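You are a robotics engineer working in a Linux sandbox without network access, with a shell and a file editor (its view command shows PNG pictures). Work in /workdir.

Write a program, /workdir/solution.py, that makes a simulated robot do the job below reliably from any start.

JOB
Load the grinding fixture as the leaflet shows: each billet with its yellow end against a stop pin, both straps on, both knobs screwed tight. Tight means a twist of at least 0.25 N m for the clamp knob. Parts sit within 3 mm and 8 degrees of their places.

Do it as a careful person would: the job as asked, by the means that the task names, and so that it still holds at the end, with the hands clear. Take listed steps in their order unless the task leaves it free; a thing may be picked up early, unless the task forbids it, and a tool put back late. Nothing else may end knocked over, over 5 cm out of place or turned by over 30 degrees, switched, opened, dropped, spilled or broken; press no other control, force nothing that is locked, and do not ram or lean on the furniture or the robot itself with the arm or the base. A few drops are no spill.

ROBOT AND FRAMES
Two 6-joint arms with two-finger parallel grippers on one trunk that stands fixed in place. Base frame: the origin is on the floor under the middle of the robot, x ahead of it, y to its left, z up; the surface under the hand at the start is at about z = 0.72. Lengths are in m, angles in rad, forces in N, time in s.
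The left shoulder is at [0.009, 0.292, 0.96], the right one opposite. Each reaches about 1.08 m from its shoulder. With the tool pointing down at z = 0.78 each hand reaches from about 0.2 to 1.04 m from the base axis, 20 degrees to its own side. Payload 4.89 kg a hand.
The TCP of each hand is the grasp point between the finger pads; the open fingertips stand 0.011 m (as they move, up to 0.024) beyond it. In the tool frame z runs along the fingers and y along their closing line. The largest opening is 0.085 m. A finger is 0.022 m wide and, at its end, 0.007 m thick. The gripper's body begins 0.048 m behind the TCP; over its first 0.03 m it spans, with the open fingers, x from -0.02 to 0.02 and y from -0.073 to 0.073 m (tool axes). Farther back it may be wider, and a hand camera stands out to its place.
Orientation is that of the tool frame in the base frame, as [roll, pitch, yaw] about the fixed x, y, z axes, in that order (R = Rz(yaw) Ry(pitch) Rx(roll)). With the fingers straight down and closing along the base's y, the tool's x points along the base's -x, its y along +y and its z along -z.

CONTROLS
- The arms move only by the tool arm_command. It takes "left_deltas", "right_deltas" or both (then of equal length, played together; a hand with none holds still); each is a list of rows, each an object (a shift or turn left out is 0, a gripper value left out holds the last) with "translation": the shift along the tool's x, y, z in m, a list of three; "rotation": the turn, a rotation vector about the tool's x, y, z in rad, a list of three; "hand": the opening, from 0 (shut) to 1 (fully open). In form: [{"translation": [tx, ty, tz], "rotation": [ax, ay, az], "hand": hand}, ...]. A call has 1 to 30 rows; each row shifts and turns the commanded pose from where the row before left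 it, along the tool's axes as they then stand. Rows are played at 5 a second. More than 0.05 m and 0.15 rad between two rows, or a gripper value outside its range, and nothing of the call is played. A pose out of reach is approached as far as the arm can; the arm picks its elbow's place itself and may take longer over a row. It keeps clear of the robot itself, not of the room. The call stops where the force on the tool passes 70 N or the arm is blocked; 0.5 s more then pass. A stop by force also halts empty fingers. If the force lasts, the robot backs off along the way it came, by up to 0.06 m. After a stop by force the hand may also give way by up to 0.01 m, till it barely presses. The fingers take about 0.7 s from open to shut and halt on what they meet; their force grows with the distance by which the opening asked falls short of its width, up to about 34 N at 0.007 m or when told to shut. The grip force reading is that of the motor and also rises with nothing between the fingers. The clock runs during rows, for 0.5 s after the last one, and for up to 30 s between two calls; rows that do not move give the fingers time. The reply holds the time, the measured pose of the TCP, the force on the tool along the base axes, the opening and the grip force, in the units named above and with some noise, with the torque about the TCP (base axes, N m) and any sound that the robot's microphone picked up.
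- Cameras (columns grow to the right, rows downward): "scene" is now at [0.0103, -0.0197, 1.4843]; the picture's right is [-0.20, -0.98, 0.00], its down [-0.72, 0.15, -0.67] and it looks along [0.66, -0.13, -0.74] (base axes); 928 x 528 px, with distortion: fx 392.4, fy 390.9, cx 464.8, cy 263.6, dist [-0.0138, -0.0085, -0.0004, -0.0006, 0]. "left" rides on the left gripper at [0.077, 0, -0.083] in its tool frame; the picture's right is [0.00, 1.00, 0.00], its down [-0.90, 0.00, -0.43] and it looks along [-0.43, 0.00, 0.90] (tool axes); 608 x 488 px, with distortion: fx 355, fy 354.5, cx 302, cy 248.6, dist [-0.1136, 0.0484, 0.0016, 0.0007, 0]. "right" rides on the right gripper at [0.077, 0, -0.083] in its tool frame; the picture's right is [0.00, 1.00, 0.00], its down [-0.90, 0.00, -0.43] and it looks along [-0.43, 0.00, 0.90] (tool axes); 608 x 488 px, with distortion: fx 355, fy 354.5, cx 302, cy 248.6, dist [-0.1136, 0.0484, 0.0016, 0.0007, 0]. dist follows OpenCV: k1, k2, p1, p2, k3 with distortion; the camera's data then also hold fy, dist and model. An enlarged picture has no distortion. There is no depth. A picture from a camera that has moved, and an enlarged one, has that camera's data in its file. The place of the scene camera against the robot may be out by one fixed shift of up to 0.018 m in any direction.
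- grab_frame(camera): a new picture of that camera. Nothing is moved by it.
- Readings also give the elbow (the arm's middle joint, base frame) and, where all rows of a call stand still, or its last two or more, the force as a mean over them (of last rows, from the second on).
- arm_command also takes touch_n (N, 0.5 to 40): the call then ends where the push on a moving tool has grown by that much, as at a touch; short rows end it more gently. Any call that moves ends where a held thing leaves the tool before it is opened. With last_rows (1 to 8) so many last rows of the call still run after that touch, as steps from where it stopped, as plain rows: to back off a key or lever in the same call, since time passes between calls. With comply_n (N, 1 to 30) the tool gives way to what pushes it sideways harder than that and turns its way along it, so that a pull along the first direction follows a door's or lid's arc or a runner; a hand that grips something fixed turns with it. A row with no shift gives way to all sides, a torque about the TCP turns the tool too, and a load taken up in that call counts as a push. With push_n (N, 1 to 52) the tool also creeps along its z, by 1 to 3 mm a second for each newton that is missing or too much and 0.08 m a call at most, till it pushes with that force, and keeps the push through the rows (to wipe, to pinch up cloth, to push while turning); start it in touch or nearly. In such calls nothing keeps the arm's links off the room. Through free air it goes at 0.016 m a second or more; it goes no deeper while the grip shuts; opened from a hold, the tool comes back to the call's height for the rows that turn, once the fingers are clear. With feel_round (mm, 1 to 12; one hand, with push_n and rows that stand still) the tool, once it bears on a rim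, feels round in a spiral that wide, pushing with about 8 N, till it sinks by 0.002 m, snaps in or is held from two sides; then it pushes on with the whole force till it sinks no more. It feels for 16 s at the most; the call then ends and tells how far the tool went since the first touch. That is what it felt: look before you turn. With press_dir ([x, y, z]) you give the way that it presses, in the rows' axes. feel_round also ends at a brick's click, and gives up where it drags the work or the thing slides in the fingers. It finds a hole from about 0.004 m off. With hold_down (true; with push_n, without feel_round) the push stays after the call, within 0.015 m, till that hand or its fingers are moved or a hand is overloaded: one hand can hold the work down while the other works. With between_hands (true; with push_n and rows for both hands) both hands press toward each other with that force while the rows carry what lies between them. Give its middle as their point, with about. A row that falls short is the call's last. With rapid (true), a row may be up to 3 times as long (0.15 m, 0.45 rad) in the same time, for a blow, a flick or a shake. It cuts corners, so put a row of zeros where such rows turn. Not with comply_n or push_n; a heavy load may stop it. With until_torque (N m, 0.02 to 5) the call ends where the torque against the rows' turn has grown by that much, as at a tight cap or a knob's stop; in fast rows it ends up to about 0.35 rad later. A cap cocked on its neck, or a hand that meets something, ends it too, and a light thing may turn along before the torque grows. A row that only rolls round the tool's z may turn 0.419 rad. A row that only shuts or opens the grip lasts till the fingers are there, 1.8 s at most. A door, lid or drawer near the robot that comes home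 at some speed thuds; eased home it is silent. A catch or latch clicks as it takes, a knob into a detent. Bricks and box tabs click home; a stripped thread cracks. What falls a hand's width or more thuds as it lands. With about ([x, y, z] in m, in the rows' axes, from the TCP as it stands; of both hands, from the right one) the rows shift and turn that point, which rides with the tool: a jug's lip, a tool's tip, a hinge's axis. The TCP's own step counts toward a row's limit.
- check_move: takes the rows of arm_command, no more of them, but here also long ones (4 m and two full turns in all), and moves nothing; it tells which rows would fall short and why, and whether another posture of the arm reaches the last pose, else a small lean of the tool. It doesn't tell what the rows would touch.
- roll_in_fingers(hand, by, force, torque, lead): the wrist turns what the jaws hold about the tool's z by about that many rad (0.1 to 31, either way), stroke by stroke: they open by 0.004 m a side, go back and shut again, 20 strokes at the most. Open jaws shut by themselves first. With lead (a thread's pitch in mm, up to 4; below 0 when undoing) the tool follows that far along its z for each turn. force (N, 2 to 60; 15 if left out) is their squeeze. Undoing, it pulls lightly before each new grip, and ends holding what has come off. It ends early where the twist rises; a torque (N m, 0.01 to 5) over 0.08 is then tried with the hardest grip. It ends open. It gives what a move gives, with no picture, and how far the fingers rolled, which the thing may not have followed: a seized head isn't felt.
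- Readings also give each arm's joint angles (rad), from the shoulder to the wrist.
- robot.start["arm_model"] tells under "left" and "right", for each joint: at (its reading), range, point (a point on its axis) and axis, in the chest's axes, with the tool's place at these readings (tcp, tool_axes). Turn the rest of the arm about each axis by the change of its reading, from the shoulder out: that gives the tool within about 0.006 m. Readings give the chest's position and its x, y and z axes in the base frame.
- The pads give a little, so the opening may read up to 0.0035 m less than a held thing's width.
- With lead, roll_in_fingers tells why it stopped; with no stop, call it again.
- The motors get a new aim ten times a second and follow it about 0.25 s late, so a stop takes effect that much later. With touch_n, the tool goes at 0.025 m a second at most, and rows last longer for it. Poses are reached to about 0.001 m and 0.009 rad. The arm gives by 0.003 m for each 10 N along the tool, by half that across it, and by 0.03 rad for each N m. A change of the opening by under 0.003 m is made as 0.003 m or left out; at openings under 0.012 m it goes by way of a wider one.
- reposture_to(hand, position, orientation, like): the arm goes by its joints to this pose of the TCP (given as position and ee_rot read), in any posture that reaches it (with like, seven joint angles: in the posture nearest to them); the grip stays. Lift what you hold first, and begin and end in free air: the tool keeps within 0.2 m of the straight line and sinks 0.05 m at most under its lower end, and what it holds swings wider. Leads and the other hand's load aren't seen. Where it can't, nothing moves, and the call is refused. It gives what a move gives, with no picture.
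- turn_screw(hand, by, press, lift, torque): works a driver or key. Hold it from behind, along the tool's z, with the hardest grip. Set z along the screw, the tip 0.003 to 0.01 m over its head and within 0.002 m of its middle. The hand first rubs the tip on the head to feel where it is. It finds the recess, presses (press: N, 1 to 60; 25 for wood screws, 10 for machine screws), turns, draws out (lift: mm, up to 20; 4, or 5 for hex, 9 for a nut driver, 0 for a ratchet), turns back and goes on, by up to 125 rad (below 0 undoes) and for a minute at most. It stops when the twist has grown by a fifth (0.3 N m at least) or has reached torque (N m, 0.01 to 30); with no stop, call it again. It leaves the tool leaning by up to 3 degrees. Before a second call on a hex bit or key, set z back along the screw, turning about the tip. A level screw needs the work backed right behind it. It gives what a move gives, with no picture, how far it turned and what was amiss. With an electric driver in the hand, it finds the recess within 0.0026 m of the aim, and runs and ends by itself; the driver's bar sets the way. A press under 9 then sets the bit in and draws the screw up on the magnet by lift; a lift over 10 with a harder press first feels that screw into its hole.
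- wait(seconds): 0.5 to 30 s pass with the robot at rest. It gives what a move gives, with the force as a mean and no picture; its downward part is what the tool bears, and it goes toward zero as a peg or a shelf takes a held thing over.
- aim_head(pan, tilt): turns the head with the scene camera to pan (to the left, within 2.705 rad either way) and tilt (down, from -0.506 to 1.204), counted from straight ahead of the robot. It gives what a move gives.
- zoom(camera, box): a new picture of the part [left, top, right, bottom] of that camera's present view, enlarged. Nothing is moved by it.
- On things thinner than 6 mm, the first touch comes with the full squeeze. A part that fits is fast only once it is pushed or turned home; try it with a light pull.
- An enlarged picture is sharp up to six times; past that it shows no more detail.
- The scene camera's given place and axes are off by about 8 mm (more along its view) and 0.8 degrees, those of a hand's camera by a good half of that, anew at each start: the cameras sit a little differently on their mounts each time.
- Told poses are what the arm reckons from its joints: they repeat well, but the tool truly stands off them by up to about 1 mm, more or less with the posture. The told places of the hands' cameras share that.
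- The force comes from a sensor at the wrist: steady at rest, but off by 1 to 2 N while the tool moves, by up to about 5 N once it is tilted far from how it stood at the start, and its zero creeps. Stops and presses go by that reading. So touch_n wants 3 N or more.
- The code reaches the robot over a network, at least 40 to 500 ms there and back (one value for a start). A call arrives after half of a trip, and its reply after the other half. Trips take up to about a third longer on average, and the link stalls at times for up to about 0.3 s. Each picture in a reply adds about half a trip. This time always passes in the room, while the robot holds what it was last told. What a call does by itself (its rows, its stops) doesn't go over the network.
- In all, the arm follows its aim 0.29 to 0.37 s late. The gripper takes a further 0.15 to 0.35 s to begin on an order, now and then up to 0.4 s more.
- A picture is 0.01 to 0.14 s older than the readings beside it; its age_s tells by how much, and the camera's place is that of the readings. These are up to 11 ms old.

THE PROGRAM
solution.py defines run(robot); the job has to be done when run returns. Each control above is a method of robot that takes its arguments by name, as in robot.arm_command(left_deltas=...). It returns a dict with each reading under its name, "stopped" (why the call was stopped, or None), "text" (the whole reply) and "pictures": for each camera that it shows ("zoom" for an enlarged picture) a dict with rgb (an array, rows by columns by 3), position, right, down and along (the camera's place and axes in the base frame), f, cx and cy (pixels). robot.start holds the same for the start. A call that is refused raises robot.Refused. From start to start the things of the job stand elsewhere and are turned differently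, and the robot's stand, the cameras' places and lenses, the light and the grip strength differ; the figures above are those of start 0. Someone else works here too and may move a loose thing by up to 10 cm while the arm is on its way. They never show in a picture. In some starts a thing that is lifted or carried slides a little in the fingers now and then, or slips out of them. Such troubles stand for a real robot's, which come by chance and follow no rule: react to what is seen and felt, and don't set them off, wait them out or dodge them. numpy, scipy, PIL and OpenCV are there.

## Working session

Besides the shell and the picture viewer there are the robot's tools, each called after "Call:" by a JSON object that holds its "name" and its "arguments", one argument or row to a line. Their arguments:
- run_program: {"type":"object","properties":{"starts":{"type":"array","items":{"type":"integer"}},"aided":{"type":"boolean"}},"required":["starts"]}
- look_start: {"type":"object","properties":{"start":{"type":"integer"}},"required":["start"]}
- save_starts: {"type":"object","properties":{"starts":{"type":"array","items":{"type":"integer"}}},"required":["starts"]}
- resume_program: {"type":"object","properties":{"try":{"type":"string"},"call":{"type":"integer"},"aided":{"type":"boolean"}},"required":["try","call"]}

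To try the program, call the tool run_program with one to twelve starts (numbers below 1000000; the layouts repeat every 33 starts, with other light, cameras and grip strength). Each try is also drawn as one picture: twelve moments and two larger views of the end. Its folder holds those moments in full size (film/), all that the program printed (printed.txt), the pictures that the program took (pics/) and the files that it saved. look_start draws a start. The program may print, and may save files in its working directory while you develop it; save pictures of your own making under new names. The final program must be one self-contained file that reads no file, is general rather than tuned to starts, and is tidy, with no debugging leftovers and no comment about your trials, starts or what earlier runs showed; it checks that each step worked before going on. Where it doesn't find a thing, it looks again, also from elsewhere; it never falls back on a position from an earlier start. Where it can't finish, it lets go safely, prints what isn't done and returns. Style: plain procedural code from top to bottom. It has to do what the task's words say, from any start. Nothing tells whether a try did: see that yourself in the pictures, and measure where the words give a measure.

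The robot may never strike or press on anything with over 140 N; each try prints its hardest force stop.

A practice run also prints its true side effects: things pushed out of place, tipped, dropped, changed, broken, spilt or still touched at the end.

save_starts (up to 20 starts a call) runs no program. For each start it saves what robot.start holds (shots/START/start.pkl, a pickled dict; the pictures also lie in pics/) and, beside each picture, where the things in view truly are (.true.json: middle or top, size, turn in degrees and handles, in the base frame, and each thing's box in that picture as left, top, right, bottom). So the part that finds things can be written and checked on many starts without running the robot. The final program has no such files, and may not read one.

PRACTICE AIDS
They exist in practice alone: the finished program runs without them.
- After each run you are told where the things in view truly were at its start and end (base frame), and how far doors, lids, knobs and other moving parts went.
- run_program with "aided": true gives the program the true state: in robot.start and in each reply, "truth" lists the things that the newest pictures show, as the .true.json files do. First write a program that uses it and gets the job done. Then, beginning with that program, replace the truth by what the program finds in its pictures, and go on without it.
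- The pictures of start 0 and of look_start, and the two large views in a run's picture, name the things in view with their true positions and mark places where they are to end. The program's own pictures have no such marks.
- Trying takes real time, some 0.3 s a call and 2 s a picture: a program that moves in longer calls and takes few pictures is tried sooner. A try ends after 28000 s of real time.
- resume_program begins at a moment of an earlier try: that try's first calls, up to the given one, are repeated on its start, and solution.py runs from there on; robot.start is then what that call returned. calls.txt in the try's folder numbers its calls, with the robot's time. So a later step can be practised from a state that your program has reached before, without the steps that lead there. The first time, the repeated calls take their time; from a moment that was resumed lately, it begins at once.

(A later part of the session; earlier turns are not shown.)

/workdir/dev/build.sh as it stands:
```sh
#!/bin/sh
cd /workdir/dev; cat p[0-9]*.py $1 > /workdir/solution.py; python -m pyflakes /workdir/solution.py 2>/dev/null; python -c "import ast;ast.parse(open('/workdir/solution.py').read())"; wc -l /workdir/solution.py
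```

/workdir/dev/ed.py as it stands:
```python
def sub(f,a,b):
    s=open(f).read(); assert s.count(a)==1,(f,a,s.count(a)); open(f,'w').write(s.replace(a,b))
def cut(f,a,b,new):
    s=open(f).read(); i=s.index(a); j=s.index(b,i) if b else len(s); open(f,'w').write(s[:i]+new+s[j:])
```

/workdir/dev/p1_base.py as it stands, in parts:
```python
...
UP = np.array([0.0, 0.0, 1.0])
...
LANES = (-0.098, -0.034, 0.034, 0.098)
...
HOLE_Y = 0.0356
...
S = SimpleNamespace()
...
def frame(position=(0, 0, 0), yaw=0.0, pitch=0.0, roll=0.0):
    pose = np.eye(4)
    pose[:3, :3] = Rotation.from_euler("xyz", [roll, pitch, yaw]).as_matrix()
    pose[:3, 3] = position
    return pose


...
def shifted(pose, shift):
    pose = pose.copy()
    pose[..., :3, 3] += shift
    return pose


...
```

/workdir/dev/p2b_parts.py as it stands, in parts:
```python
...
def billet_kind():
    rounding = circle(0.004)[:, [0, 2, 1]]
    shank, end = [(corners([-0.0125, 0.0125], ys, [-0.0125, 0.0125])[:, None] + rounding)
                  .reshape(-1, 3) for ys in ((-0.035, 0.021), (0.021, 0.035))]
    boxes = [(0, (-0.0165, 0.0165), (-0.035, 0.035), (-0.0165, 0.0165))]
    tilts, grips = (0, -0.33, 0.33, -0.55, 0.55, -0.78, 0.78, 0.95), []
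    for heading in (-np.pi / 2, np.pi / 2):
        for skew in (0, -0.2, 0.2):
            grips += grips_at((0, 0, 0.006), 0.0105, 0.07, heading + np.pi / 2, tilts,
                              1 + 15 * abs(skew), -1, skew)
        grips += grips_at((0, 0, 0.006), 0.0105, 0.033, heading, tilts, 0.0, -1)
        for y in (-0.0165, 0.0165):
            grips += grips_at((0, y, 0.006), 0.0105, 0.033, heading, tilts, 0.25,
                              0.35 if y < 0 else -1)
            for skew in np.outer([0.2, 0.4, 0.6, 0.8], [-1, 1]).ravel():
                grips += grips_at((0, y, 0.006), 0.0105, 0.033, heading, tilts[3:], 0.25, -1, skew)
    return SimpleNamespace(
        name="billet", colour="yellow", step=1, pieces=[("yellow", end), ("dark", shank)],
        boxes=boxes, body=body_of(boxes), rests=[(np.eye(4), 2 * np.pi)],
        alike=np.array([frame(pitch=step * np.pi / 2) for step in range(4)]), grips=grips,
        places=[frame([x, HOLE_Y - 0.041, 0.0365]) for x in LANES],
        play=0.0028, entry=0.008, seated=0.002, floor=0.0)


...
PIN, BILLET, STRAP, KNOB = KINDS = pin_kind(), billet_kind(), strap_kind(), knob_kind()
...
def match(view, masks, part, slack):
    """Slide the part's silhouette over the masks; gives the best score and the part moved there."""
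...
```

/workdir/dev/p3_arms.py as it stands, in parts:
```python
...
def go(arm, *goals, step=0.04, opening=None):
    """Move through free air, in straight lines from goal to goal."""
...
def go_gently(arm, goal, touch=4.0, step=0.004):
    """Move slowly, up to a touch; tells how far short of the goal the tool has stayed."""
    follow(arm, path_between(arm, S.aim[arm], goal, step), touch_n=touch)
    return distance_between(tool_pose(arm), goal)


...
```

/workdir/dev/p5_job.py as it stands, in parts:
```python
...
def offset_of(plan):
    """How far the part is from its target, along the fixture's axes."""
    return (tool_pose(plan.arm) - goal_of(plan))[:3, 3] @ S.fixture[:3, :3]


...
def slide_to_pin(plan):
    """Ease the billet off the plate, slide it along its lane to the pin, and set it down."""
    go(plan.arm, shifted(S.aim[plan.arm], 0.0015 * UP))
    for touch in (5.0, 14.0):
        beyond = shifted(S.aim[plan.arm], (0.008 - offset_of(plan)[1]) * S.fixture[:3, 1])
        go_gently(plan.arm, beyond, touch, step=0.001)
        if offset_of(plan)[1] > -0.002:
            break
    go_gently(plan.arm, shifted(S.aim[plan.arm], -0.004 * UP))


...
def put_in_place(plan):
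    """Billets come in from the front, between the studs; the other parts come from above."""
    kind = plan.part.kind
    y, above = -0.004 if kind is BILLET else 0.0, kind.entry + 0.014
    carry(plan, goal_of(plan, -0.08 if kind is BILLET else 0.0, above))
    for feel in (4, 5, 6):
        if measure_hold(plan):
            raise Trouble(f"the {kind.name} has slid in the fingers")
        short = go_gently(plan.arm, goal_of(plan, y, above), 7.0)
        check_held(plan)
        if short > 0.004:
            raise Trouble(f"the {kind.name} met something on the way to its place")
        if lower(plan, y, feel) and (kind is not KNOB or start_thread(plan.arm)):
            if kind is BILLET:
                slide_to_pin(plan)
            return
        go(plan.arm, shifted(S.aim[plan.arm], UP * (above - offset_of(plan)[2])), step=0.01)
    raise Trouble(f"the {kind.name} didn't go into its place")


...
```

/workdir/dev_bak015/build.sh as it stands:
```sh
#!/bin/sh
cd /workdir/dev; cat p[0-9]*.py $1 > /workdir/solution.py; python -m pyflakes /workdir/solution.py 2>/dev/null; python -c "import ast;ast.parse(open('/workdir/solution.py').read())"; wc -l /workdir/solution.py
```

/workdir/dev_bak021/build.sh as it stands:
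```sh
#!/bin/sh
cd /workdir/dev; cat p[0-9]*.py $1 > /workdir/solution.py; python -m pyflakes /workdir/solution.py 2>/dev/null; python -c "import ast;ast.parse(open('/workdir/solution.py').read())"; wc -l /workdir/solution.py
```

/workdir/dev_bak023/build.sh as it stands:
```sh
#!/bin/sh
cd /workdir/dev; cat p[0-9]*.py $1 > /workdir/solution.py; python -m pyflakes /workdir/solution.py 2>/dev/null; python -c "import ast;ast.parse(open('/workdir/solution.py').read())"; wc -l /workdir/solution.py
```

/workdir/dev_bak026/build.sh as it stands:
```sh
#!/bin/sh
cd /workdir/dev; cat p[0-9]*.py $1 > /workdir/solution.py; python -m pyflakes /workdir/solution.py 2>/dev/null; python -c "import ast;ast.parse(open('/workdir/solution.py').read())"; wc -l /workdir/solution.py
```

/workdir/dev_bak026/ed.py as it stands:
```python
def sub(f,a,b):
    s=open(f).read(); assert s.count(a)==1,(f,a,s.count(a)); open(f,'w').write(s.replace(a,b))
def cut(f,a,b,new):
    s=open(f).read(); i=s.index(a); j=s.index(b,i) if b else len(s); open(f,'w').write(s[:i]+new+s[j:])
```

View /workdir/dev/b.png

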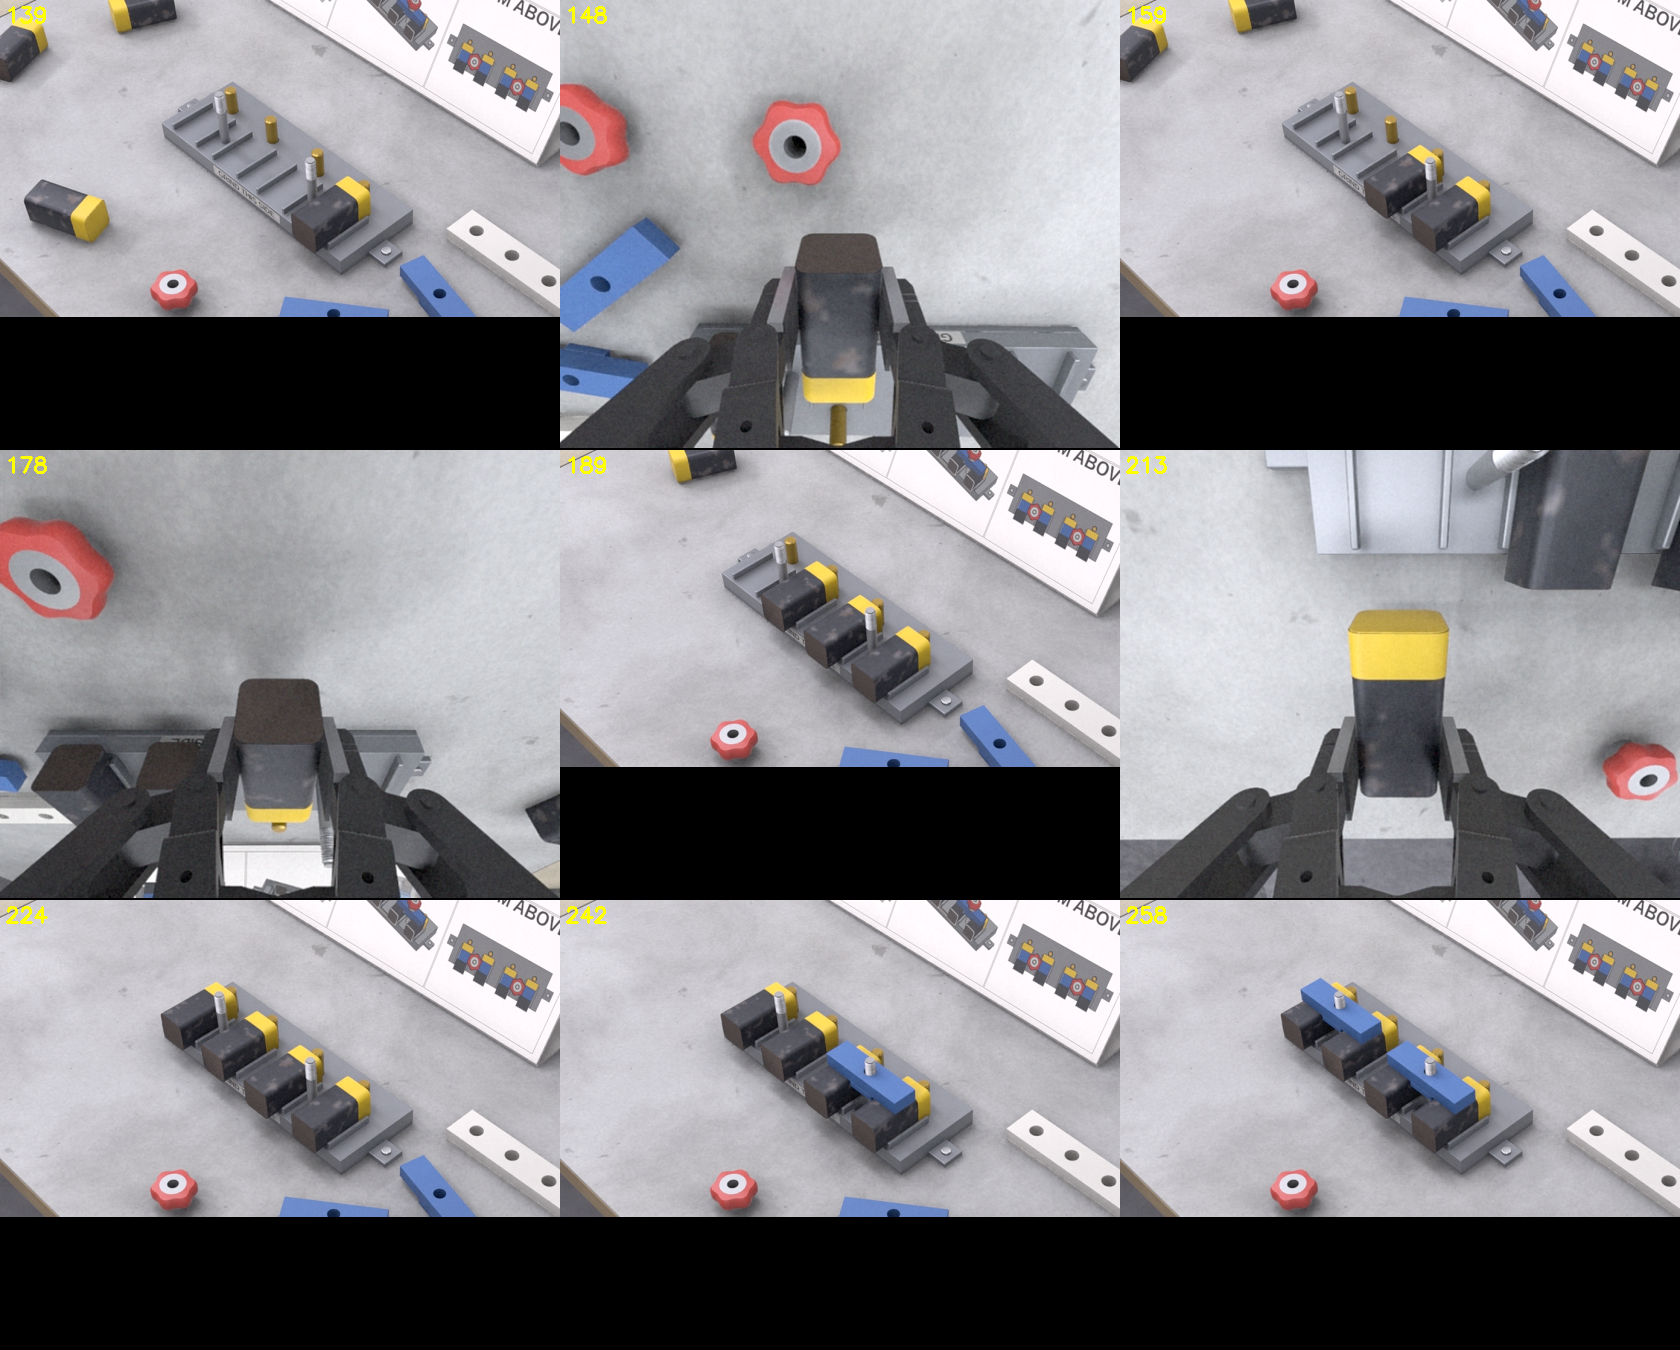

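```bash
cd /workdir && python - <<'EOF'
import cv2,numpy as np
d='runs/032_start210023/pics/%d_zoom.png'
ims={n:cv2.imread(d%n,0).astype('f4') for n in (159,169,189,205,224,242,258,309)}
h,w=ims[159].shape; s=w/560
x0,y0,x1,y1=[int(v*s) for v in (245,185,280,218)]
t=ims[159][y0:y1,x0:x1]
print(w,h)
for n,im in ims.items():
    r=cv2.matchTemplate(im[y0-8:y1+8,x0-8:x1+8],t,cv2.TM_CCOEFF_NORMED); print(n,np.array(np.unravel_index(r.argmax(),r.shape))-8,r.max().round(2))
EOF
cd dev; grep -h "slid \[" ../runs/0{23,24,29,30}_*/trace.txt | sed 's/.*slid //' | python -c "
import sys,numpy as np
a=np.array([eval(l) for l in sys.stdin])*1000; print(len(a),np.percentile(a[:,1],[0,1,5,25,50,75,95,100]))"
grep -h -B4 "slid \[" ../runs/030_start44/trace.txt | cut -c1-200 | head -24; ./build.sh x_debug.py
```

```text
928 525
159 [0 0] 1.0
169 [0 0] 1.0
189 [0 0] 0.99
205 [0 0] 0.99
224 [0 0] 0.99
242 [0 0] 0.99
258 [0 0] 0.99
309 [0 0] 0.99
177 [-1.2  -0.72 -0.1   0.7   1.2   1.8   2.52  6.  ]
  232.1   lower True [-0.0, -0.0033, 0.0004]
  232.1   #107 arm_ l 1  [-0.0967, -0.0253, 0.0604] F [0.3, 0.3, -5.4] w 0.0328  
  233.1   #108 arm_ l 12 {'touch_n': 5.0} [-0.0965, -0.0188, 0.0602] F [-0.2, 1.3, -5.2] w 0.0328 stopped in row 10 (left hand): the force on the tool changed by as much as was asked; the commanded po
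  235.6   #109 arm_ l 2 {'touch_n': 4.0} [-0.0967, -0.0193, 0.0586] F [0.1, 0.1, -4.4] w 0.0328 stopped in row 2 (left hand): the force on the tool changed by as much as was asked; the commanded pose 
  236.9   slid [-0.0001, 0.0022, 0.0006]
--
  271.2   lower True [0.0006, -0.0037, -0.0005]
  271.2   #125 arm_ l 1  [-0.0319, -0.024, 0.0564] F [0.3, 0.6, -5.3] w 0.0328  
  272.1   #126 arm_ l 13 {'touch_n': 5.0} [-0.0322, -0.0188, 0.0567] F [-1.0, 0.8, -4.7] w 0.0328 stopped in row 10 (left hand): the force on the tool changed by as much as was asked; the commanded po
  274.6   #127 arm_ l 2 {'touch_n': 4.0} [-0.0324, -0.0192, 0.0556] F [-0.1, -0.2, -4.6] w 0.0328 stopped in row 2 (left hand): the force on the tool changed by as much as was asked; the commanded pos
  275.9   slid [0.0001, 0.0007, -0.0006]
--
  313.9   lower True [0.0004, -0.0043, -0.0004]
  313.9   #144 arm_ l 1  [0.0997, -0.027, 0.0562] F [0.6, 0.0, -5.2] w 0.0333  
  314.8   #145 arm_ l 13 {'touch_n': 5.0} [0.0995, -0.021, 0.0564] F [-0.9, 0.9, -5.2] w 0.0333 stopped in row 9 (left hand): the force on the tool changed by as much as was asked; the commanded pose 
  317.2   #146 arm_ l 2 {'touch_n': 4.0} [0.0991, -0.0214, 0.055] F [0.0, 0.4, -5.5] w 0.0333 stopped in row 2 (left hand): the force on the tool changed by as much as was asked; the commanded pose no
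  318.4   slid [-0.0004, 0.0016, -0.0005]
--
  396.5   lower True [0.0024, -0.0057, -0.0004]
  396.5   #178 arm_ r 1  [0.0367, -0.0257, 0.056] F [0.4, 0.9, -6.2] w 0.0328  
  397.4   #179 arm_ r 14 {'touch_n': 5.0} [0.0366, -0.0198, 0.057] F [-0.7, 1.9, -5.5] w 0.0328 stopped in row 11 (right hand): the force on the tool changed by as much as was asked; the commanded pos
  400.1   #180 arm_ r 2 {'touch_n': 4.0} [0.0366, -0.02, 0.0555] F [0.3, 0.9, -5.7] w 0.0328 stopped in row 2 (right hand): the force on the tool changed by as much as was asked; the commanded pose no
  401.4   slid [0.0023, 0.0, -0.0002]
1548 /workdir/solution.py
```

Call:
{"name": "run_program", "arguments": {
  "starts": [210023],
  "aided": true
}}

```text
start 210023: the program ran to its end; ended at 920 s after 258 calls; force stops 0; side effects: none; picture: runs/033_start210023/film.png
truly, at the start (base frame, m): stop pin middle [0.735, -0.076, 0.745], turned -135.0 degrees; short billet middle [1.008, 0.422, 0.736], turned -113.0 degrees; stop pin middle [0.704, -0.107, 0.745], turned -135.0 degrees; short billet middle [0.758, 0.316, 0.736], turned 156.0 degrees; stop pin middle [0.672, -0.138, 0.745], turned -135.0 degrees; short billet middle [1.087, 0.293, 0.736], turned 23.0 degrees; stop pin middle [0.641, -0.169, 0.745], turned -135.0 degrees; short billet middle [0.945, 0.32, 0.736], turned -157.0 degrees; clamp strap middle [0.629, 0.055, 0.73], turned -99.0 degrees; clamp strap middle [0.653, -0.039, 0.73], turned -148.0 degrees; clamp knob middle [0.658, 0.199, 0.733], turned 11.0 degrees; clamp knob middle [0.581, 0.13, 0.733], turned -147.0 degrees
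truly, at the end (base frame, m): stop pin middle [0.857, 0.125, 0.747], turned 166.0 degrees; short billet middle [0.735, 0.06, 0.756], turned -135.0 degrees; stop pin middle [0.764, 0.031, 0.747], turned -109.0 degrees; short billet middle [0.873, 0.198, 0.756], turned -135.0 degrees; stop pin middle [0.809, 0.076, 0.747], turned -107.0 degrees; short billet middle [0.78, 0.106, 0.756], turned -135.0 degrees; stop pin middle [0.902, 0.169, 0.747], turned -58.0 degrees; short billet middle [0.828, 0.153, 0.756], turned -135.0 degrees; clamp strap middle [0.854, 0.173, 0.777], turned 45.0 degrees; clamp strap middle [0.762, 0.079, 0.777], turned -135.0 degrees; clamp knob middle [0.761, 0.079, 0.8], turned -49.0 degrees; clamp knob middle [0.854, 0.173, 0.8], turned 173.0 degrees
The fixture is loaded and both knobs are tight.
end sim 919 real 1105 calls 258
```

```bash
cd /workdir && cat > solution.py <<'EOF'
import numpy as np
from scipy.spatial.transform import Rotation
def run(robot):
    r=robot.start
    print([l for l in r['text'].split('\n') if l.startswith(('stopped','left_pos','right_pos','left_ft_f','right_ft_f'))], r['stopped'])
    arm='left' if r['left_width']<0.04 and r['left_position'][2]<0.9 else 'right'
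    def show(r):
        b=[t['centre'] for t in r.get('truth') or [] if 'billet' in t['name'] and t['centre'][2]>0.75]
        print(arm,r[arm+'_position'],r[arm+'_ft_force'],r['stopped'],b)
    show(robot.grab_frame(camera='scene')|{k:v for k,v in r.items() if k.startswith(arm)})
    R=Rotation.from_euler('xyz',r[arm+'_ee_rot']).as_matrix()
    for touch in (5,10,14):
        step=R.T@np.array([0.707,-0.707,0])*0.001
        show(robot.arm_command(**{arm+'_deltas':[{'translation':step.tolist()}]*10},touch_n=touch))
EOF
```

```text
(no output)
```

Call:
{"name": "resume_program", "arguments": {
  "try": "032_start210023",
  "call": 127,
  "aided": true
}}

```text
start 210023: the program ran to its end; ended at 313 s after 4 calls; force stops 0; side effects: gf billet1 is still touched; picture: runs/034_start210023/film.png
truly, at the start (base frame, m): stop pin middle [0.735, -0.076, 0.745], turned -135.0 degrees; short billet middle [1.008, 0.422, 0.736], turned -113.0 degrees; stop pin middle [0.704, -0.107, 0.745], turned -135.0 degrees; short billet middle [0.758, 0.316, 0.736], turned 156.0 degrees; stop pin middle [0.672, -0.138, 0.745], turned -135.0 degrees; short billet middle [1.087, 0.293, 0.736], turned 23.0 degrees; stop pin middle [0.641, -0.169, 0.745], turned -135.0 degrees; short billet middle [0.945, 0.32, 0.736], turned -157.0 degrees; clamp strap middle [0.629, 0.055, 0.73], turned -99.0 degrees; clamp strap middle [0.653, -0.039, 0.73], turned -148.0 degrees; clamp knob middle [0.658, 0.199, 0.733], turned 11.0 degrees; clamp knob middle [0.581, 0.13, 0.733], turned -147.0 degrees
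truly, at the end (base frame, m): stop pin middle [0.857, 0.125, 0.747], turned 165.0 degrees; short billet middle [1.008, 0.422, 0.736], turned -113.0 degrees; stop pin middle [0.764, 0.031, 0.747], turned -108.0 degrees; short billet middle [0.781, 0.105, 0.758], turned -135.0 degrees; stop pin middle [0.809, 0.076, 0.747], turned -108.0 degrees; short billet middle [1.087, 0.293, 0.736], turned 23.0 degrees; stop pin middle [0.902, 0.17, 0.747], turned -59.0 degrees; short billet middle [0.735, 0.06, 0.756], turned -135.0 degrees; clamp strap middle [0.629, 0.055, 0.73], turned -99.0 degrees; clamp strap middle [0.653, -0.039, 0.73], turned -148.0 degrees; clamp knob middle [0.658, 0.199, 0.733], turned 11.0 degrees; clamp knob middle [0.581, 0.13, 0.733], turned -147.0 degrees; leaflet middle [1.053, -0.058, 0.853], turned -134.0 degrees
['left_position: [0.7679, 0.1185, 0.776]', 'left_ft_force: [-0.5, -1.4, -5.8]', 'right_position: [0.3515, -0.4512, 1.0503]', 'right_ft_force: [-0.4, -0.1, 0.3]', "stopped in row 6 (left hand): the force on the tool changed by as much as was asked; the commanded pose now lies on the row's line, as far along as the tool got"] stopped in row 6 (left hand): the force on the tool changed by as much as was asked; the commanded pose now lies on the row's line, as far along as the tool got
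left [0.7679, 0.1185, 0.776] [-0.5, -1.4, -5.8] None [[0.779, 0.107, 0.758], [0.735, 0.06, 0.756]]
left [0.7692, 0.117, 0.7758] [-1.9, -1.4, -6.4] stopped in row 6 (left hand): the force on the tool changed by as much as was asked; the commanded pose now lies on the row's line, as far along as the tool got [[0.78, 0.106, 0.758], [0.735, 0.06, 0.756]]
left [0.7695, 0.1164, 0.7765] [-2.9, 0.3, -5.7] stopped in row 6 (left hand): the force on the tool changed by as much as was asked; the commanded pose now lies on the row's line, as far along as the tool got [[0.781, 0.105, 0.758], [0.735, 0.06, 0.756]]
left [0.7697, 0.1164, 0.7763] [-3.2, 1.7, -5.5] stopped in row 8 (left hand): the force on the tool changed by as much as was asked; the commanded pose now lies on the row's line, as far along as the tool got [[0.781, 0.105, 0.758], [0.735, 0.06, 0.756]]
```

```bash
cd /workdir/dev && python - <<'EOF'
from ed import *
sub('p5_job.py','''    """Ease the billet off the plate, slide it along its lane to the pin, and set it down."""
    go(plan.arm, shifted(S.aim[plan.arm], 0.0015 * UP))
    for touch in (5.0, 14.0):
        beyond = shifted(S.aim[plan.arm], (0.008 - offset_of(plan)[1]) * S.fixture[:3, 1])
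        go_gently(plan.arm, beyond, touch, step=0.001)
        if offset_of(plan)[1] > -0.002:
            break
''','''    """Ease the billet off the plate, push it along its lane till the pin stops it, set it down."""
    go(plan.arm, shifted(S.aim[plan.arm], 0.0015 * UP))
    for touch in (5.0, 10.0, 14.0):
        before = offset_of(plan)[1]
        go_gently(plan.arm, shifted(S.aim[plan.arm], 0.012 * S.fixture[:3, 1]), touch, step=0.001)
        if -0.002 < offset_of(plan)[1] < before + 0.001:
            break
''')
import re,glob,numpy as np
L=np.array([-0.098,-0.034,0.034,0.098]); rows=[]
for f in sorted(glob.glob('../runs/0[23][0349]_*/trace.txt')):
    if f.split('/')[2][:3] in ('020',): continue
    for l in open(f):
        m=re.match(r'\s+(\w+) billet (\[.*?\]) z',l)
        if m:
            p=np.array(eval(m[2])); k=np.abs(L-p[0]).argmin(); d=p[:2]-(L[k],-0.0054)
            if np.hypot(*d)<0.006 and p[2]>0.03: rows.append((np.hypot(*d)*1000,d[0]*1000,d[1]*1000,m[1],f.split('/')[2]))
a=np.array([r[:3] for r in rows]); print(len(a)); print(np.percentile(a,[0,1,5,50,95,99,100],axis=0).round(2))
for r in sorted(rows)[-8:]: print(np.round(r[:3],1),r[3:])
EOF
awk 'length>100' p*.py
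```

```text
620
[[ 0.   -1.4  -1.7 ]
 [ 0.2  -1.3  -0.68]
 [ 0.5  -0.9  -0.1 ]
 [ 1.02  0.1   0.9 ]
 [ 1.61  1.    1.4 ]
 [ 1.84  1.3   1.5 ]
 [ 2.08  1.7   1.7 ]]
[ 1.8 -1.2  1.4] ('1', '024_start34')
[ 1.8 -1.2  1.4] ('1', '029_start98')
[ 1.9 -1.1  1.5] ('1', '024_start36')
[ 1.9 -1.3  1.4] ('1', '024_start34')
[ 1.9 -1.4  1.3] ('1', '030_start65')
[ 1.9 -1.2  1.5] ('1', '024_start36')
[ 2.  -1.3  1.5] ('1', '024_start36')
[ 2.1 -1.2  1.7] ('1', '023_start19')
```

```bash
cd /workdir/dev && python - <<'EOF'
import re,glob,numpy as np
L=np.array([-0.098,-0.034,0.034,0.098]); rows=[]
for f in sorted(glob.glob('../runs/0[23][0349]_*/trace.txt')):
    if f.split('/')[2][:3] in ('020',): continue
    for l in open(f):
        m=re.match(r'\s+(\w+) billet (\[.*?\]) z',l)
        if m:
            p=np.array(eval(m[2])); k=np.abs(L-p[0]).argmin(); d=p[:2]-(L[k],-0.0044)
            if np.hypot(*d)<0.007 and p[2]>0.03: rows.append((np.hypot(*d)*1000,d[0]*1000,d[1]*1000,m[1],f.split('/')[2],l.strip()[-75:]))
a=np.array([r[:3] for r in rows]); print(np.percentile(a[:,0],[50,95,99,100]).round(2))
for r in sorted(rows)[-9:]: print(np.round(r[:3],1),r[3:])
from ed import *
sub('p2b_parts.py','''places=[frame([x, HOLE_Y - 0.041, 0.0365]) for x in LANES],
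        play=0.0028,''','''places=[frame([x, HOLE_Y - 0.04, 0.0365]) for x in LANES],
        play=0.0023,''')
sub('p5_job.py','''y, above = -0.004 if kind is BILLET''','''y, above = -0.005 if kind is BILLET''')
sub('p5_job.py','''if -0.002 < offset_of(plan)[1] < before''','''if -0.003 < offset_of(plan)[1] < before''')
EOF
./build.sh x_debug.py
```

```text
[0.54 1.5  1.99 2.71]
[ 1.9  1.1 -1.6] ('1', '024_start50', '365] z1.00 sh 0.65 fill 0.96 err [-2.6, -0.8, 0.5] yaw -135.0/-134 tilt 0/0')
[ 2.   1.  -1.7] ('1', '024_start50', '365] z1.00 sh 0.64 fill 0.95 err [-2.6, -0.7, 0.5] yaw -135.0/-133 tilt 0/0')
[ 2.   1.2 -1.6] ('1', '024_start50', '365] z1.00 sh 0.65 fill 0.92 err [-2.7, -0.8, 0.5] yaw -135.0/-134 tilt 0/0')
[ 2.1  1.7 -1.3] ('1', '023_start18', '365] z1.00 sh 0.65 fill 0.94 err [-0.2, 1.1, -0.3] yaw -135.0/-133 tilt 0/0')
[ 2.1  1.  -1.9] ('1', '023_start17', '365] z1.00 sh 0.64 fill 0.95 err [-1.2, -0.4, 0.3] yaw -72.0/-133 tilt 90/0')
[ 2.2  1.6 -1.5] ('1', '023_start18', '365] z1.00 sh 0.65 fill 0.93 err [-0.3, 1.3, -0.3] yaw -135.0/-133 tilt 0/0')
[ 2.2  1.1 -1.9] ('1', '024_start50', '365] z1.00 sh 0.63 fill 0.93 err [-2.8, -0.6, 0.5] yaw -135.0/-133 tilt 0/0')
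[ 2.3  0.9 -2.1] ('2', '030_start47', '0365] z1.00 sh 0.68 fill 0.94 err [-0.7, 0.1, 0.4] yaw -135.0/-135 tilt 0/0')
[ 2.7  0.2 -2.7] ('0', '029_start52', '0365] z1.00 sh 0.61 fill 0.90 err [-1.8, 0.4, 0.5] yaw -135.0/-135 tilt 0/0')
1548 /workdir/solution.py
```

```bash
cd /workdir/dev && python - <<'EOF'
from ed import *
sub('p2b_parts.py','''places=[frame([x, HOLE_Y - 0.04, 0.0365]) for x in LANES],
        play=0.0023,''','''places=[frame([x, HOLE_Y - 0.041, 0.0365]) for x in LANES],
        play=0.0028,''')
sub('p5_job.py','''y, above = -0.005 if kind is BILLET''','''y, above = -0.004 if kind is BILLET''')
sub('p5_job.py','''if -0.003 < offset_of(plan)[1] < before''','''if -0.002 < offset_of(plan)[1] < before''')
EOF
./build.sh; diff ../solution.py sol_clean_v3.txt; ./build.sh x_debug.py
```

```text
1474 /workdir/solution.py
1307c1307
<     """Ease the billet off the plate, push it along its lane till the pin stops it, set it down."""
---
>     """Ease the billet off the plate, slide it along its lane to the pin, and set it down."""
1309,1312c1309,1312
<     for touch in (5.0, 10.0, 14.0):
<         before = offset_of(plan)[1]
<         go_gently(plan.arm, shifted(S.aim[plan.arm], 0.012 * S.fixture[:3, 1]), touch, step=0.001)
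<         if -0.002 < offset_of(plan)[1] < before + 0.001:
---
>     for touch in (5.0, 14.0):
>         beyond = shifted(S.aim[plan.arm], (0.008 - offset_of(plan)[1]) * S.fixture[:3, 1])
>         go_gently(plan.arm, beyond, touch, step=0.001)
>         if offset_of(plan)[1] > -0.002:
1548 /workdir/solution.py
```

Call:
{"name": "run_program", "arguments": {
  "starts": [210023,57,58,60],
  "aided": true
}}

```text
start 210023: the program ran to its end; ended at 978 s after 285 calls; force stops 0; side effects: none; picture: runs/035_start210023/film.png
truly, at the start (base frame, m): stop pin middle [0.735, -0.076, 0.745], turned -135.0 degrees; short billet middle [1.008, 0.422, 0.736], turned -113.0 degrees; stop pin middle [0.704, -0.107, 0.745], turned -135.0 degrees; short billet middle [0.758, 0.316, 0.736], turned 156.0 degrees; stop pin middle [0.672, -0.138, 0.745], turned -135.0 degrees; short billet middle [1.087, 0.293, 0.736], turned 23.0 degrees; stop pin middle [0.641, -0.169, 0.745], turned -135.0 degrees; short billet middle [0.945, 0.32, 0.736], turned -157.0 degrees; clamp strap middle [0.629, 0.055, 0.73], turned -99.0 degrees; clamp strap middle [0.653, -0.039, 0.73], turned -148.0 degrees; clamp knob middle [0.658, 0.199, 0.733], turned 11.0 degrees; clamp knob middle [0.581, 0.13, 0.733], turned -147.0 degrees
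truly, at the end (base frame, m): stop pin middle [0.857, 0.124, 0.747], turned 173.0 degrees; short billet middle [0.874, 0.199, 0.756], turned -135.0 degrees; stop pin middle [0.764, 0.031, 0.747], turned -109.0 degrees; short billet middle [0.828, 0.153, 0.756], turned -135.0 degrees; stop pin middle [0.809, 0.077, 0.747], turned -109.0 degrees; short billet middle [0.78, 0.105, 0.756], turned -134.0 degrees; stop pin middle [0.902, 0.169, 0.747], turned -58.0 degrees; short billet middle [0.735, 0.06, 0.756], turned -135.0 degrees; clamp strap middle [0.854, 0.173, 0.777], turned 45.0 degrees; clamp strap middle [0.762, 0.079, 0.777], turned -135.0 degrees; clamp knob middle [0.761, 0.079, 0.8], turned -37.0 degrees; clamp knob middle [0.854, 0.173, 0.8], turned 162.0 degrees
Trying again: the billet isn't in the fingers
The fixture is loaded and both knobs are tight.
end sim 977 real 1326 calls 285

start 57: the program ran to its end; ended at 961 s after 263 calls; force stops 0; side effects: none; picture: runs/035_start57/film.png
truly, at the start (base frame, m): stop pin middle [0.735, -0.146, 0.745], turned -135.0 degrees; short billet middle [0.975, 0.372, 0.736], turned -162.0 degrees; stop pin middle [0.704, -0.177, 0.745], turned -135.0 degrees; short billet middle [0.804, 0.295, 0.736], turned -112.0 degrees; stop pin middle [0.672, -0.209, 0.745], turned -135.0 degrees; short billet middle [0.941, 0.283, 0.736], turned 12.0 degrees; stop pin middle [0.641, -0.24, 0.745], turned -135.0 degrees; short billet middle [1.038, 0.128, 0.736], turned -102.0 degrees; clamp strap middle [0.651, 0.029, 0.73], turned -167.0 degrees; clamp strap middle [0.577, -0.117, 0.73], turned -135.0 degrees; clamp knob middle [0.561, 0.047, 0.733], turned -131.0 degrees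; clamp knob middle [0.521, -0.028, 0.733], turned 133.0 degrees
truly, at the end (base frame, m): stop pin middle [0.809, 0.006, 0.747], turned -109.0 degrees; short billet middle [0.735, -0.011, 0.756], turned -135.0 degrees; stop pin middle [0.857, 0.054, 0.747], turned -58.0 degrees; short billet middle [0.78, 0.034, 0.756], turned -135.0 degrees; stop pin middle [0.903, 0.099, 0.747], turned -109.0 degrees; short billet middle [0.874, 0.128, 0.756], turned -135.0 degrees; stop pin middle [0.764, -0.04, 0.747], turned -84.0 degrees; short billet middle [0.828, 0.083, 0.756], turned -135.0 degrees; clamp strap middle [0.761, 0.009, 0.777], turned -135.0 degrees; clamp strap middle [0.854, 0.102, 0.777], turned -135.0 degrees; clamp knob middle [0.761, 0.008, 0.8], turned -157.0 degrees; clamp knob middle [0.854, 0.102, 0.8], turned 114.0 degrees
The fixture is loaded and both knobs are tight.
end sim 959 real 1279 calls 263

start 58: the program ran to its end; ended at 984 s after 278 calls; force stops 0; side effects: none; picture: runs/035_start58/film.png
truly, at the start (base frame, m): stop pin middle [0.699, -0.252, 0.745], turned -135.0 degrees; short billet middle [0.909, 0.258, 0.736], turned -105.0 degrees; stop pin middle [0.668, -0.283, 0.745], turned -135.0 degrees; short billet middle [0.861, 0.127, 0.736], turned -36.0 degrees; stop pin middle [0.637, -0.314, 0.745], turned -135.0 degrees; short billet middle [1.035, 0.18, 0.736], turned -129.0 degrees; stop pin middle [0.606, -0.346, 0.745], turned -135.0 degrees; short billet middle [0.983, 0.0, 0.736], turned -128.0 degrees; clamp strap middle [0.544, -0.205, 0.73], turned -140.0 degrees; clamp strap middle [0.539, -0.131, 0.73], turned -133.0 degrees; clamp knob middle [0.642, -0.034, 0.733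], turned -158.0 degrees; clamp knob middle [0.444, -0.166, 0.733], turned -22.0 degrees
truly, at the end (base frame, m): stop pin middle [0.729, -0.145, 0.747], turned -84.0 degrees; short billet middle [0.745, -0.071, 0.756], turned -135.0 degrees; stop pin middle [0.821, -0.052, 0.747], turned -84.0 degrees; short billet middle [0.699, -0.117, 0.756], turned -135.0 degrees; short billet middle [0.838, 0.022, 0.756], turned -135.0 degrees; short billet middle [0.792, -0.024, 0.756], turned -135.0 degrees; clamp strap middle [0.726, -0.097, 0.777], turned -135.0 degrees; clamp strap middle [0.819, -0.005, 0.777], turned -135.0 degrees; clamp knob middle [0.726, -0.097, 0.8], turned 160.0 degrees; clamp knob middle [0.819, -0.004, 0.8], turned -67.0 degrees
The fixture is loaded and both knobs are tight.
end sim 983 real 1344 calls 278

start 60: the program ran to its end; ended at 1008 s after 275 calls; force stops 0; side effects: none; picture: runs/035_start60/film.png
truly, at the start (base frame, m): stop pin middle [0.735, -0.146, 0.745], turned -135.0 degrees; short billet middle [0.977, 0.338, 0.736], turned 96.0 degrees; stop pin middle [0.704, -0.177, 0.745], turned -135.0 degrees; short billet middle [0.869, 0.321, 0.736], turned 21.0 degrees; stop pin middle [0.672, -0.209, 0.745], turned -135.0 degrees; short billet middle [1.078, 0.232, 0.736], turned 63.0 degrees; stop pin middle [0.641, -0.24, 0.745], turned -135.0 degrees; short billet middle [0.964, 0.241, 0.736], turned -130.0 degrees; clamp strap middle [0.561, -0.089, 0.73], turned -131.0 degrees; clamp strap middle [0.659, -0.125, 0.73], turned -124.0 degrees; clamp knob middle [0.681, 0.066, 0.733], turned 60.0 degrees; clamp knob middle [0.566, 0.004, 0.733], turned -144.0 degrees
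truly, at the end (base frame, m): stop pin middle [0.809, 0.005, 0.747], turned -109.0 degrees; short billet middle [0.874, 0.128, 0.756], turned -135.0 degrees; stop pin middle [0.857, 0.053, 0.747], turned -58.0 degrees; short billet middle [0.735, -0.01, 0.756], turned -135.0 degrees; short billet middle [0.781, 0.035, 0.756], turned -135.0 degrees; stop pin middle [0.763, -0.04, 0.747], turned -84.0 degrees; short billet middle [0.828, 0.083, 0.756], turned -135.0 degrees; clamp strap middle [0.761, 0.008, 0.777], turned -135.0 degrees; clamp strap middle [0.855, 0.103, 0.777], turned -135.0 degrees; clamp knob middle [0.854, 0.102, 0.8], turned 22.0 degrees; clamp knob middle [0.761, 0.008, 0.8], turned -172.0 degrees
The fixture is loaded and both knobs are tight.
end sim 1007 real 1323 calls 275
```

```bash
cd /workdir/dev && grep -h "touch_n': \(5\|10\|14\).0" ../runs/035_*/trace.txt | sed -E "s/.*touch_n': ([0-9.]+)\} (\[[^]]*\]) F (\[[^]]*\]).*(stopped in row [0-9]+).*/\1 \2 \3 \4/" | cut -c1-80 | head -36; ./build.sh; cp ../solution.py sol_clean_v4.txt
```

```text
5.0 [-0.0349, -0.0215, 0.059] [-1.4, 0.8, -5.6] stopped in row 9
10.0 [-0.0352, -0.0212, 0.0592] [-2.4, 1.0, -6.1] stopped in row 6
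5.0 [-0.0992, -0.0252, 0.0578] [-1.9, 0.9, -5.7] stopped in row 12
10.0 [-0.0996, -0.0251, 0.0575] [-2.7, 2.5, -5.0] stopped in row 6
5.0 [0.0962, -0.0209, 0.058] [-1.4, 0.3, -6.1] stopped in row 10
10.0 [0.0961, -0.0206, 0.0582] [-2.4, 1.5, -5.9] stopped in row 5
5.0 [0.0337, -0.0221, 0.0579] [-0.9, 0.5, -5.1] stopped in row 10
10.0 [0.0334, -0.0218, 0.0584] [-2.6, 1.4, -5.0] stopped in row 6
5.0 [0.0349, -0.0224, 0.0584] [-0.2, 0.8, -5.8] stopped in row 9
10.0 [0.0347, -0.022, 0.0589] [-1.3, 1.9, -5.7] stopped in row 6
5.0 [-0.0976, -0.0211, 0.0583] [-0.7, 1.0, -5.8] stopped in row 11
10.0 [-0.0976, -0.0207, 0.0586] [-1.5, 1.8, -5.8] stopped in row 7
5.0 [0.0992, -0.026, 0.0572] [-1.0, 0.3, -6.1] stopped in row 10
10.0 [0.0992, -0.0257, 0.0572] [-2.0, 1.8, -5.6] stopped in row 6
5.0 [-0.0334, -0.0219, 0.0574] [-0.6, 0.2, -6.3] stopped in row 10
10.0 [-0.0335, -0.0217, 0.0582] [-1.6, 1.3, -6.2] stopped in row 6
5.0 [0.0341, -0.0215, 0.0577] [-0.1, 1.2, -6.6] stopped in row 9
10.0 [0.0341, -0.0212, 0.0578] [-1.7, 1.6, -6.1] stopped in row 6
5.0 [0.0983, -0.0222, 0.0573] [-0.8, 1.2, -6.8] stopped in row 10
10.0 [0.0982, -0.022, 0.0576] [-1.6, 1.2, -6.2] stopped in row 6
5.0 [-0.0982, -0.0226, 0.0577] [-1.7, 0.6, -6.5] stopped in row 9
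10.0 [-0.0984, -0.0222, 0.0578] [-2.4, 1.7, -5.4] stopped in row 6
5.0 [-0.0338, -0.0223, 0.0578] [-0.7, 0.7, -6.0] stopped in row 8
10.0 [-0.0336, -0.0221, 0.0588] [-2.7, 1.8, -5.5] stopped in row 6
5.0 [0.097, -0.0215, 0.057] [-1.0, 1.2, -6.3] stopped in row 11
10.0 [0.097, -0.021, 0.0575] [-1.2, 1.7, -5.7] stopped in row 6
5.0 [-0.0349, -0.0225, 0.0571] [-1.2, 1.3, -6.5] stopped in row 9
10.0 [-0.035, -0.0222, 0.057] [-1.5, 1.8, -6.4] stopped in row 6
5.0 [-0.0989, -0.0212, 0.0576] [-0.4, 1.4, -6.2] stopped in row 9
10.0 [-0.0989, -0.0208, 0.0583] [-1.7, 2.2, -6.3] stopped in row 6
5.0 [0.0332, -0.0218, 0.0575] [-0.3, 0.9, -6.2] stopped in row 11
10.0 [0.0332, -0.0214, 0.0587] [-1.9, 1.9, -5.8] stopped in row 6
1474 /workdir/solution.py
```

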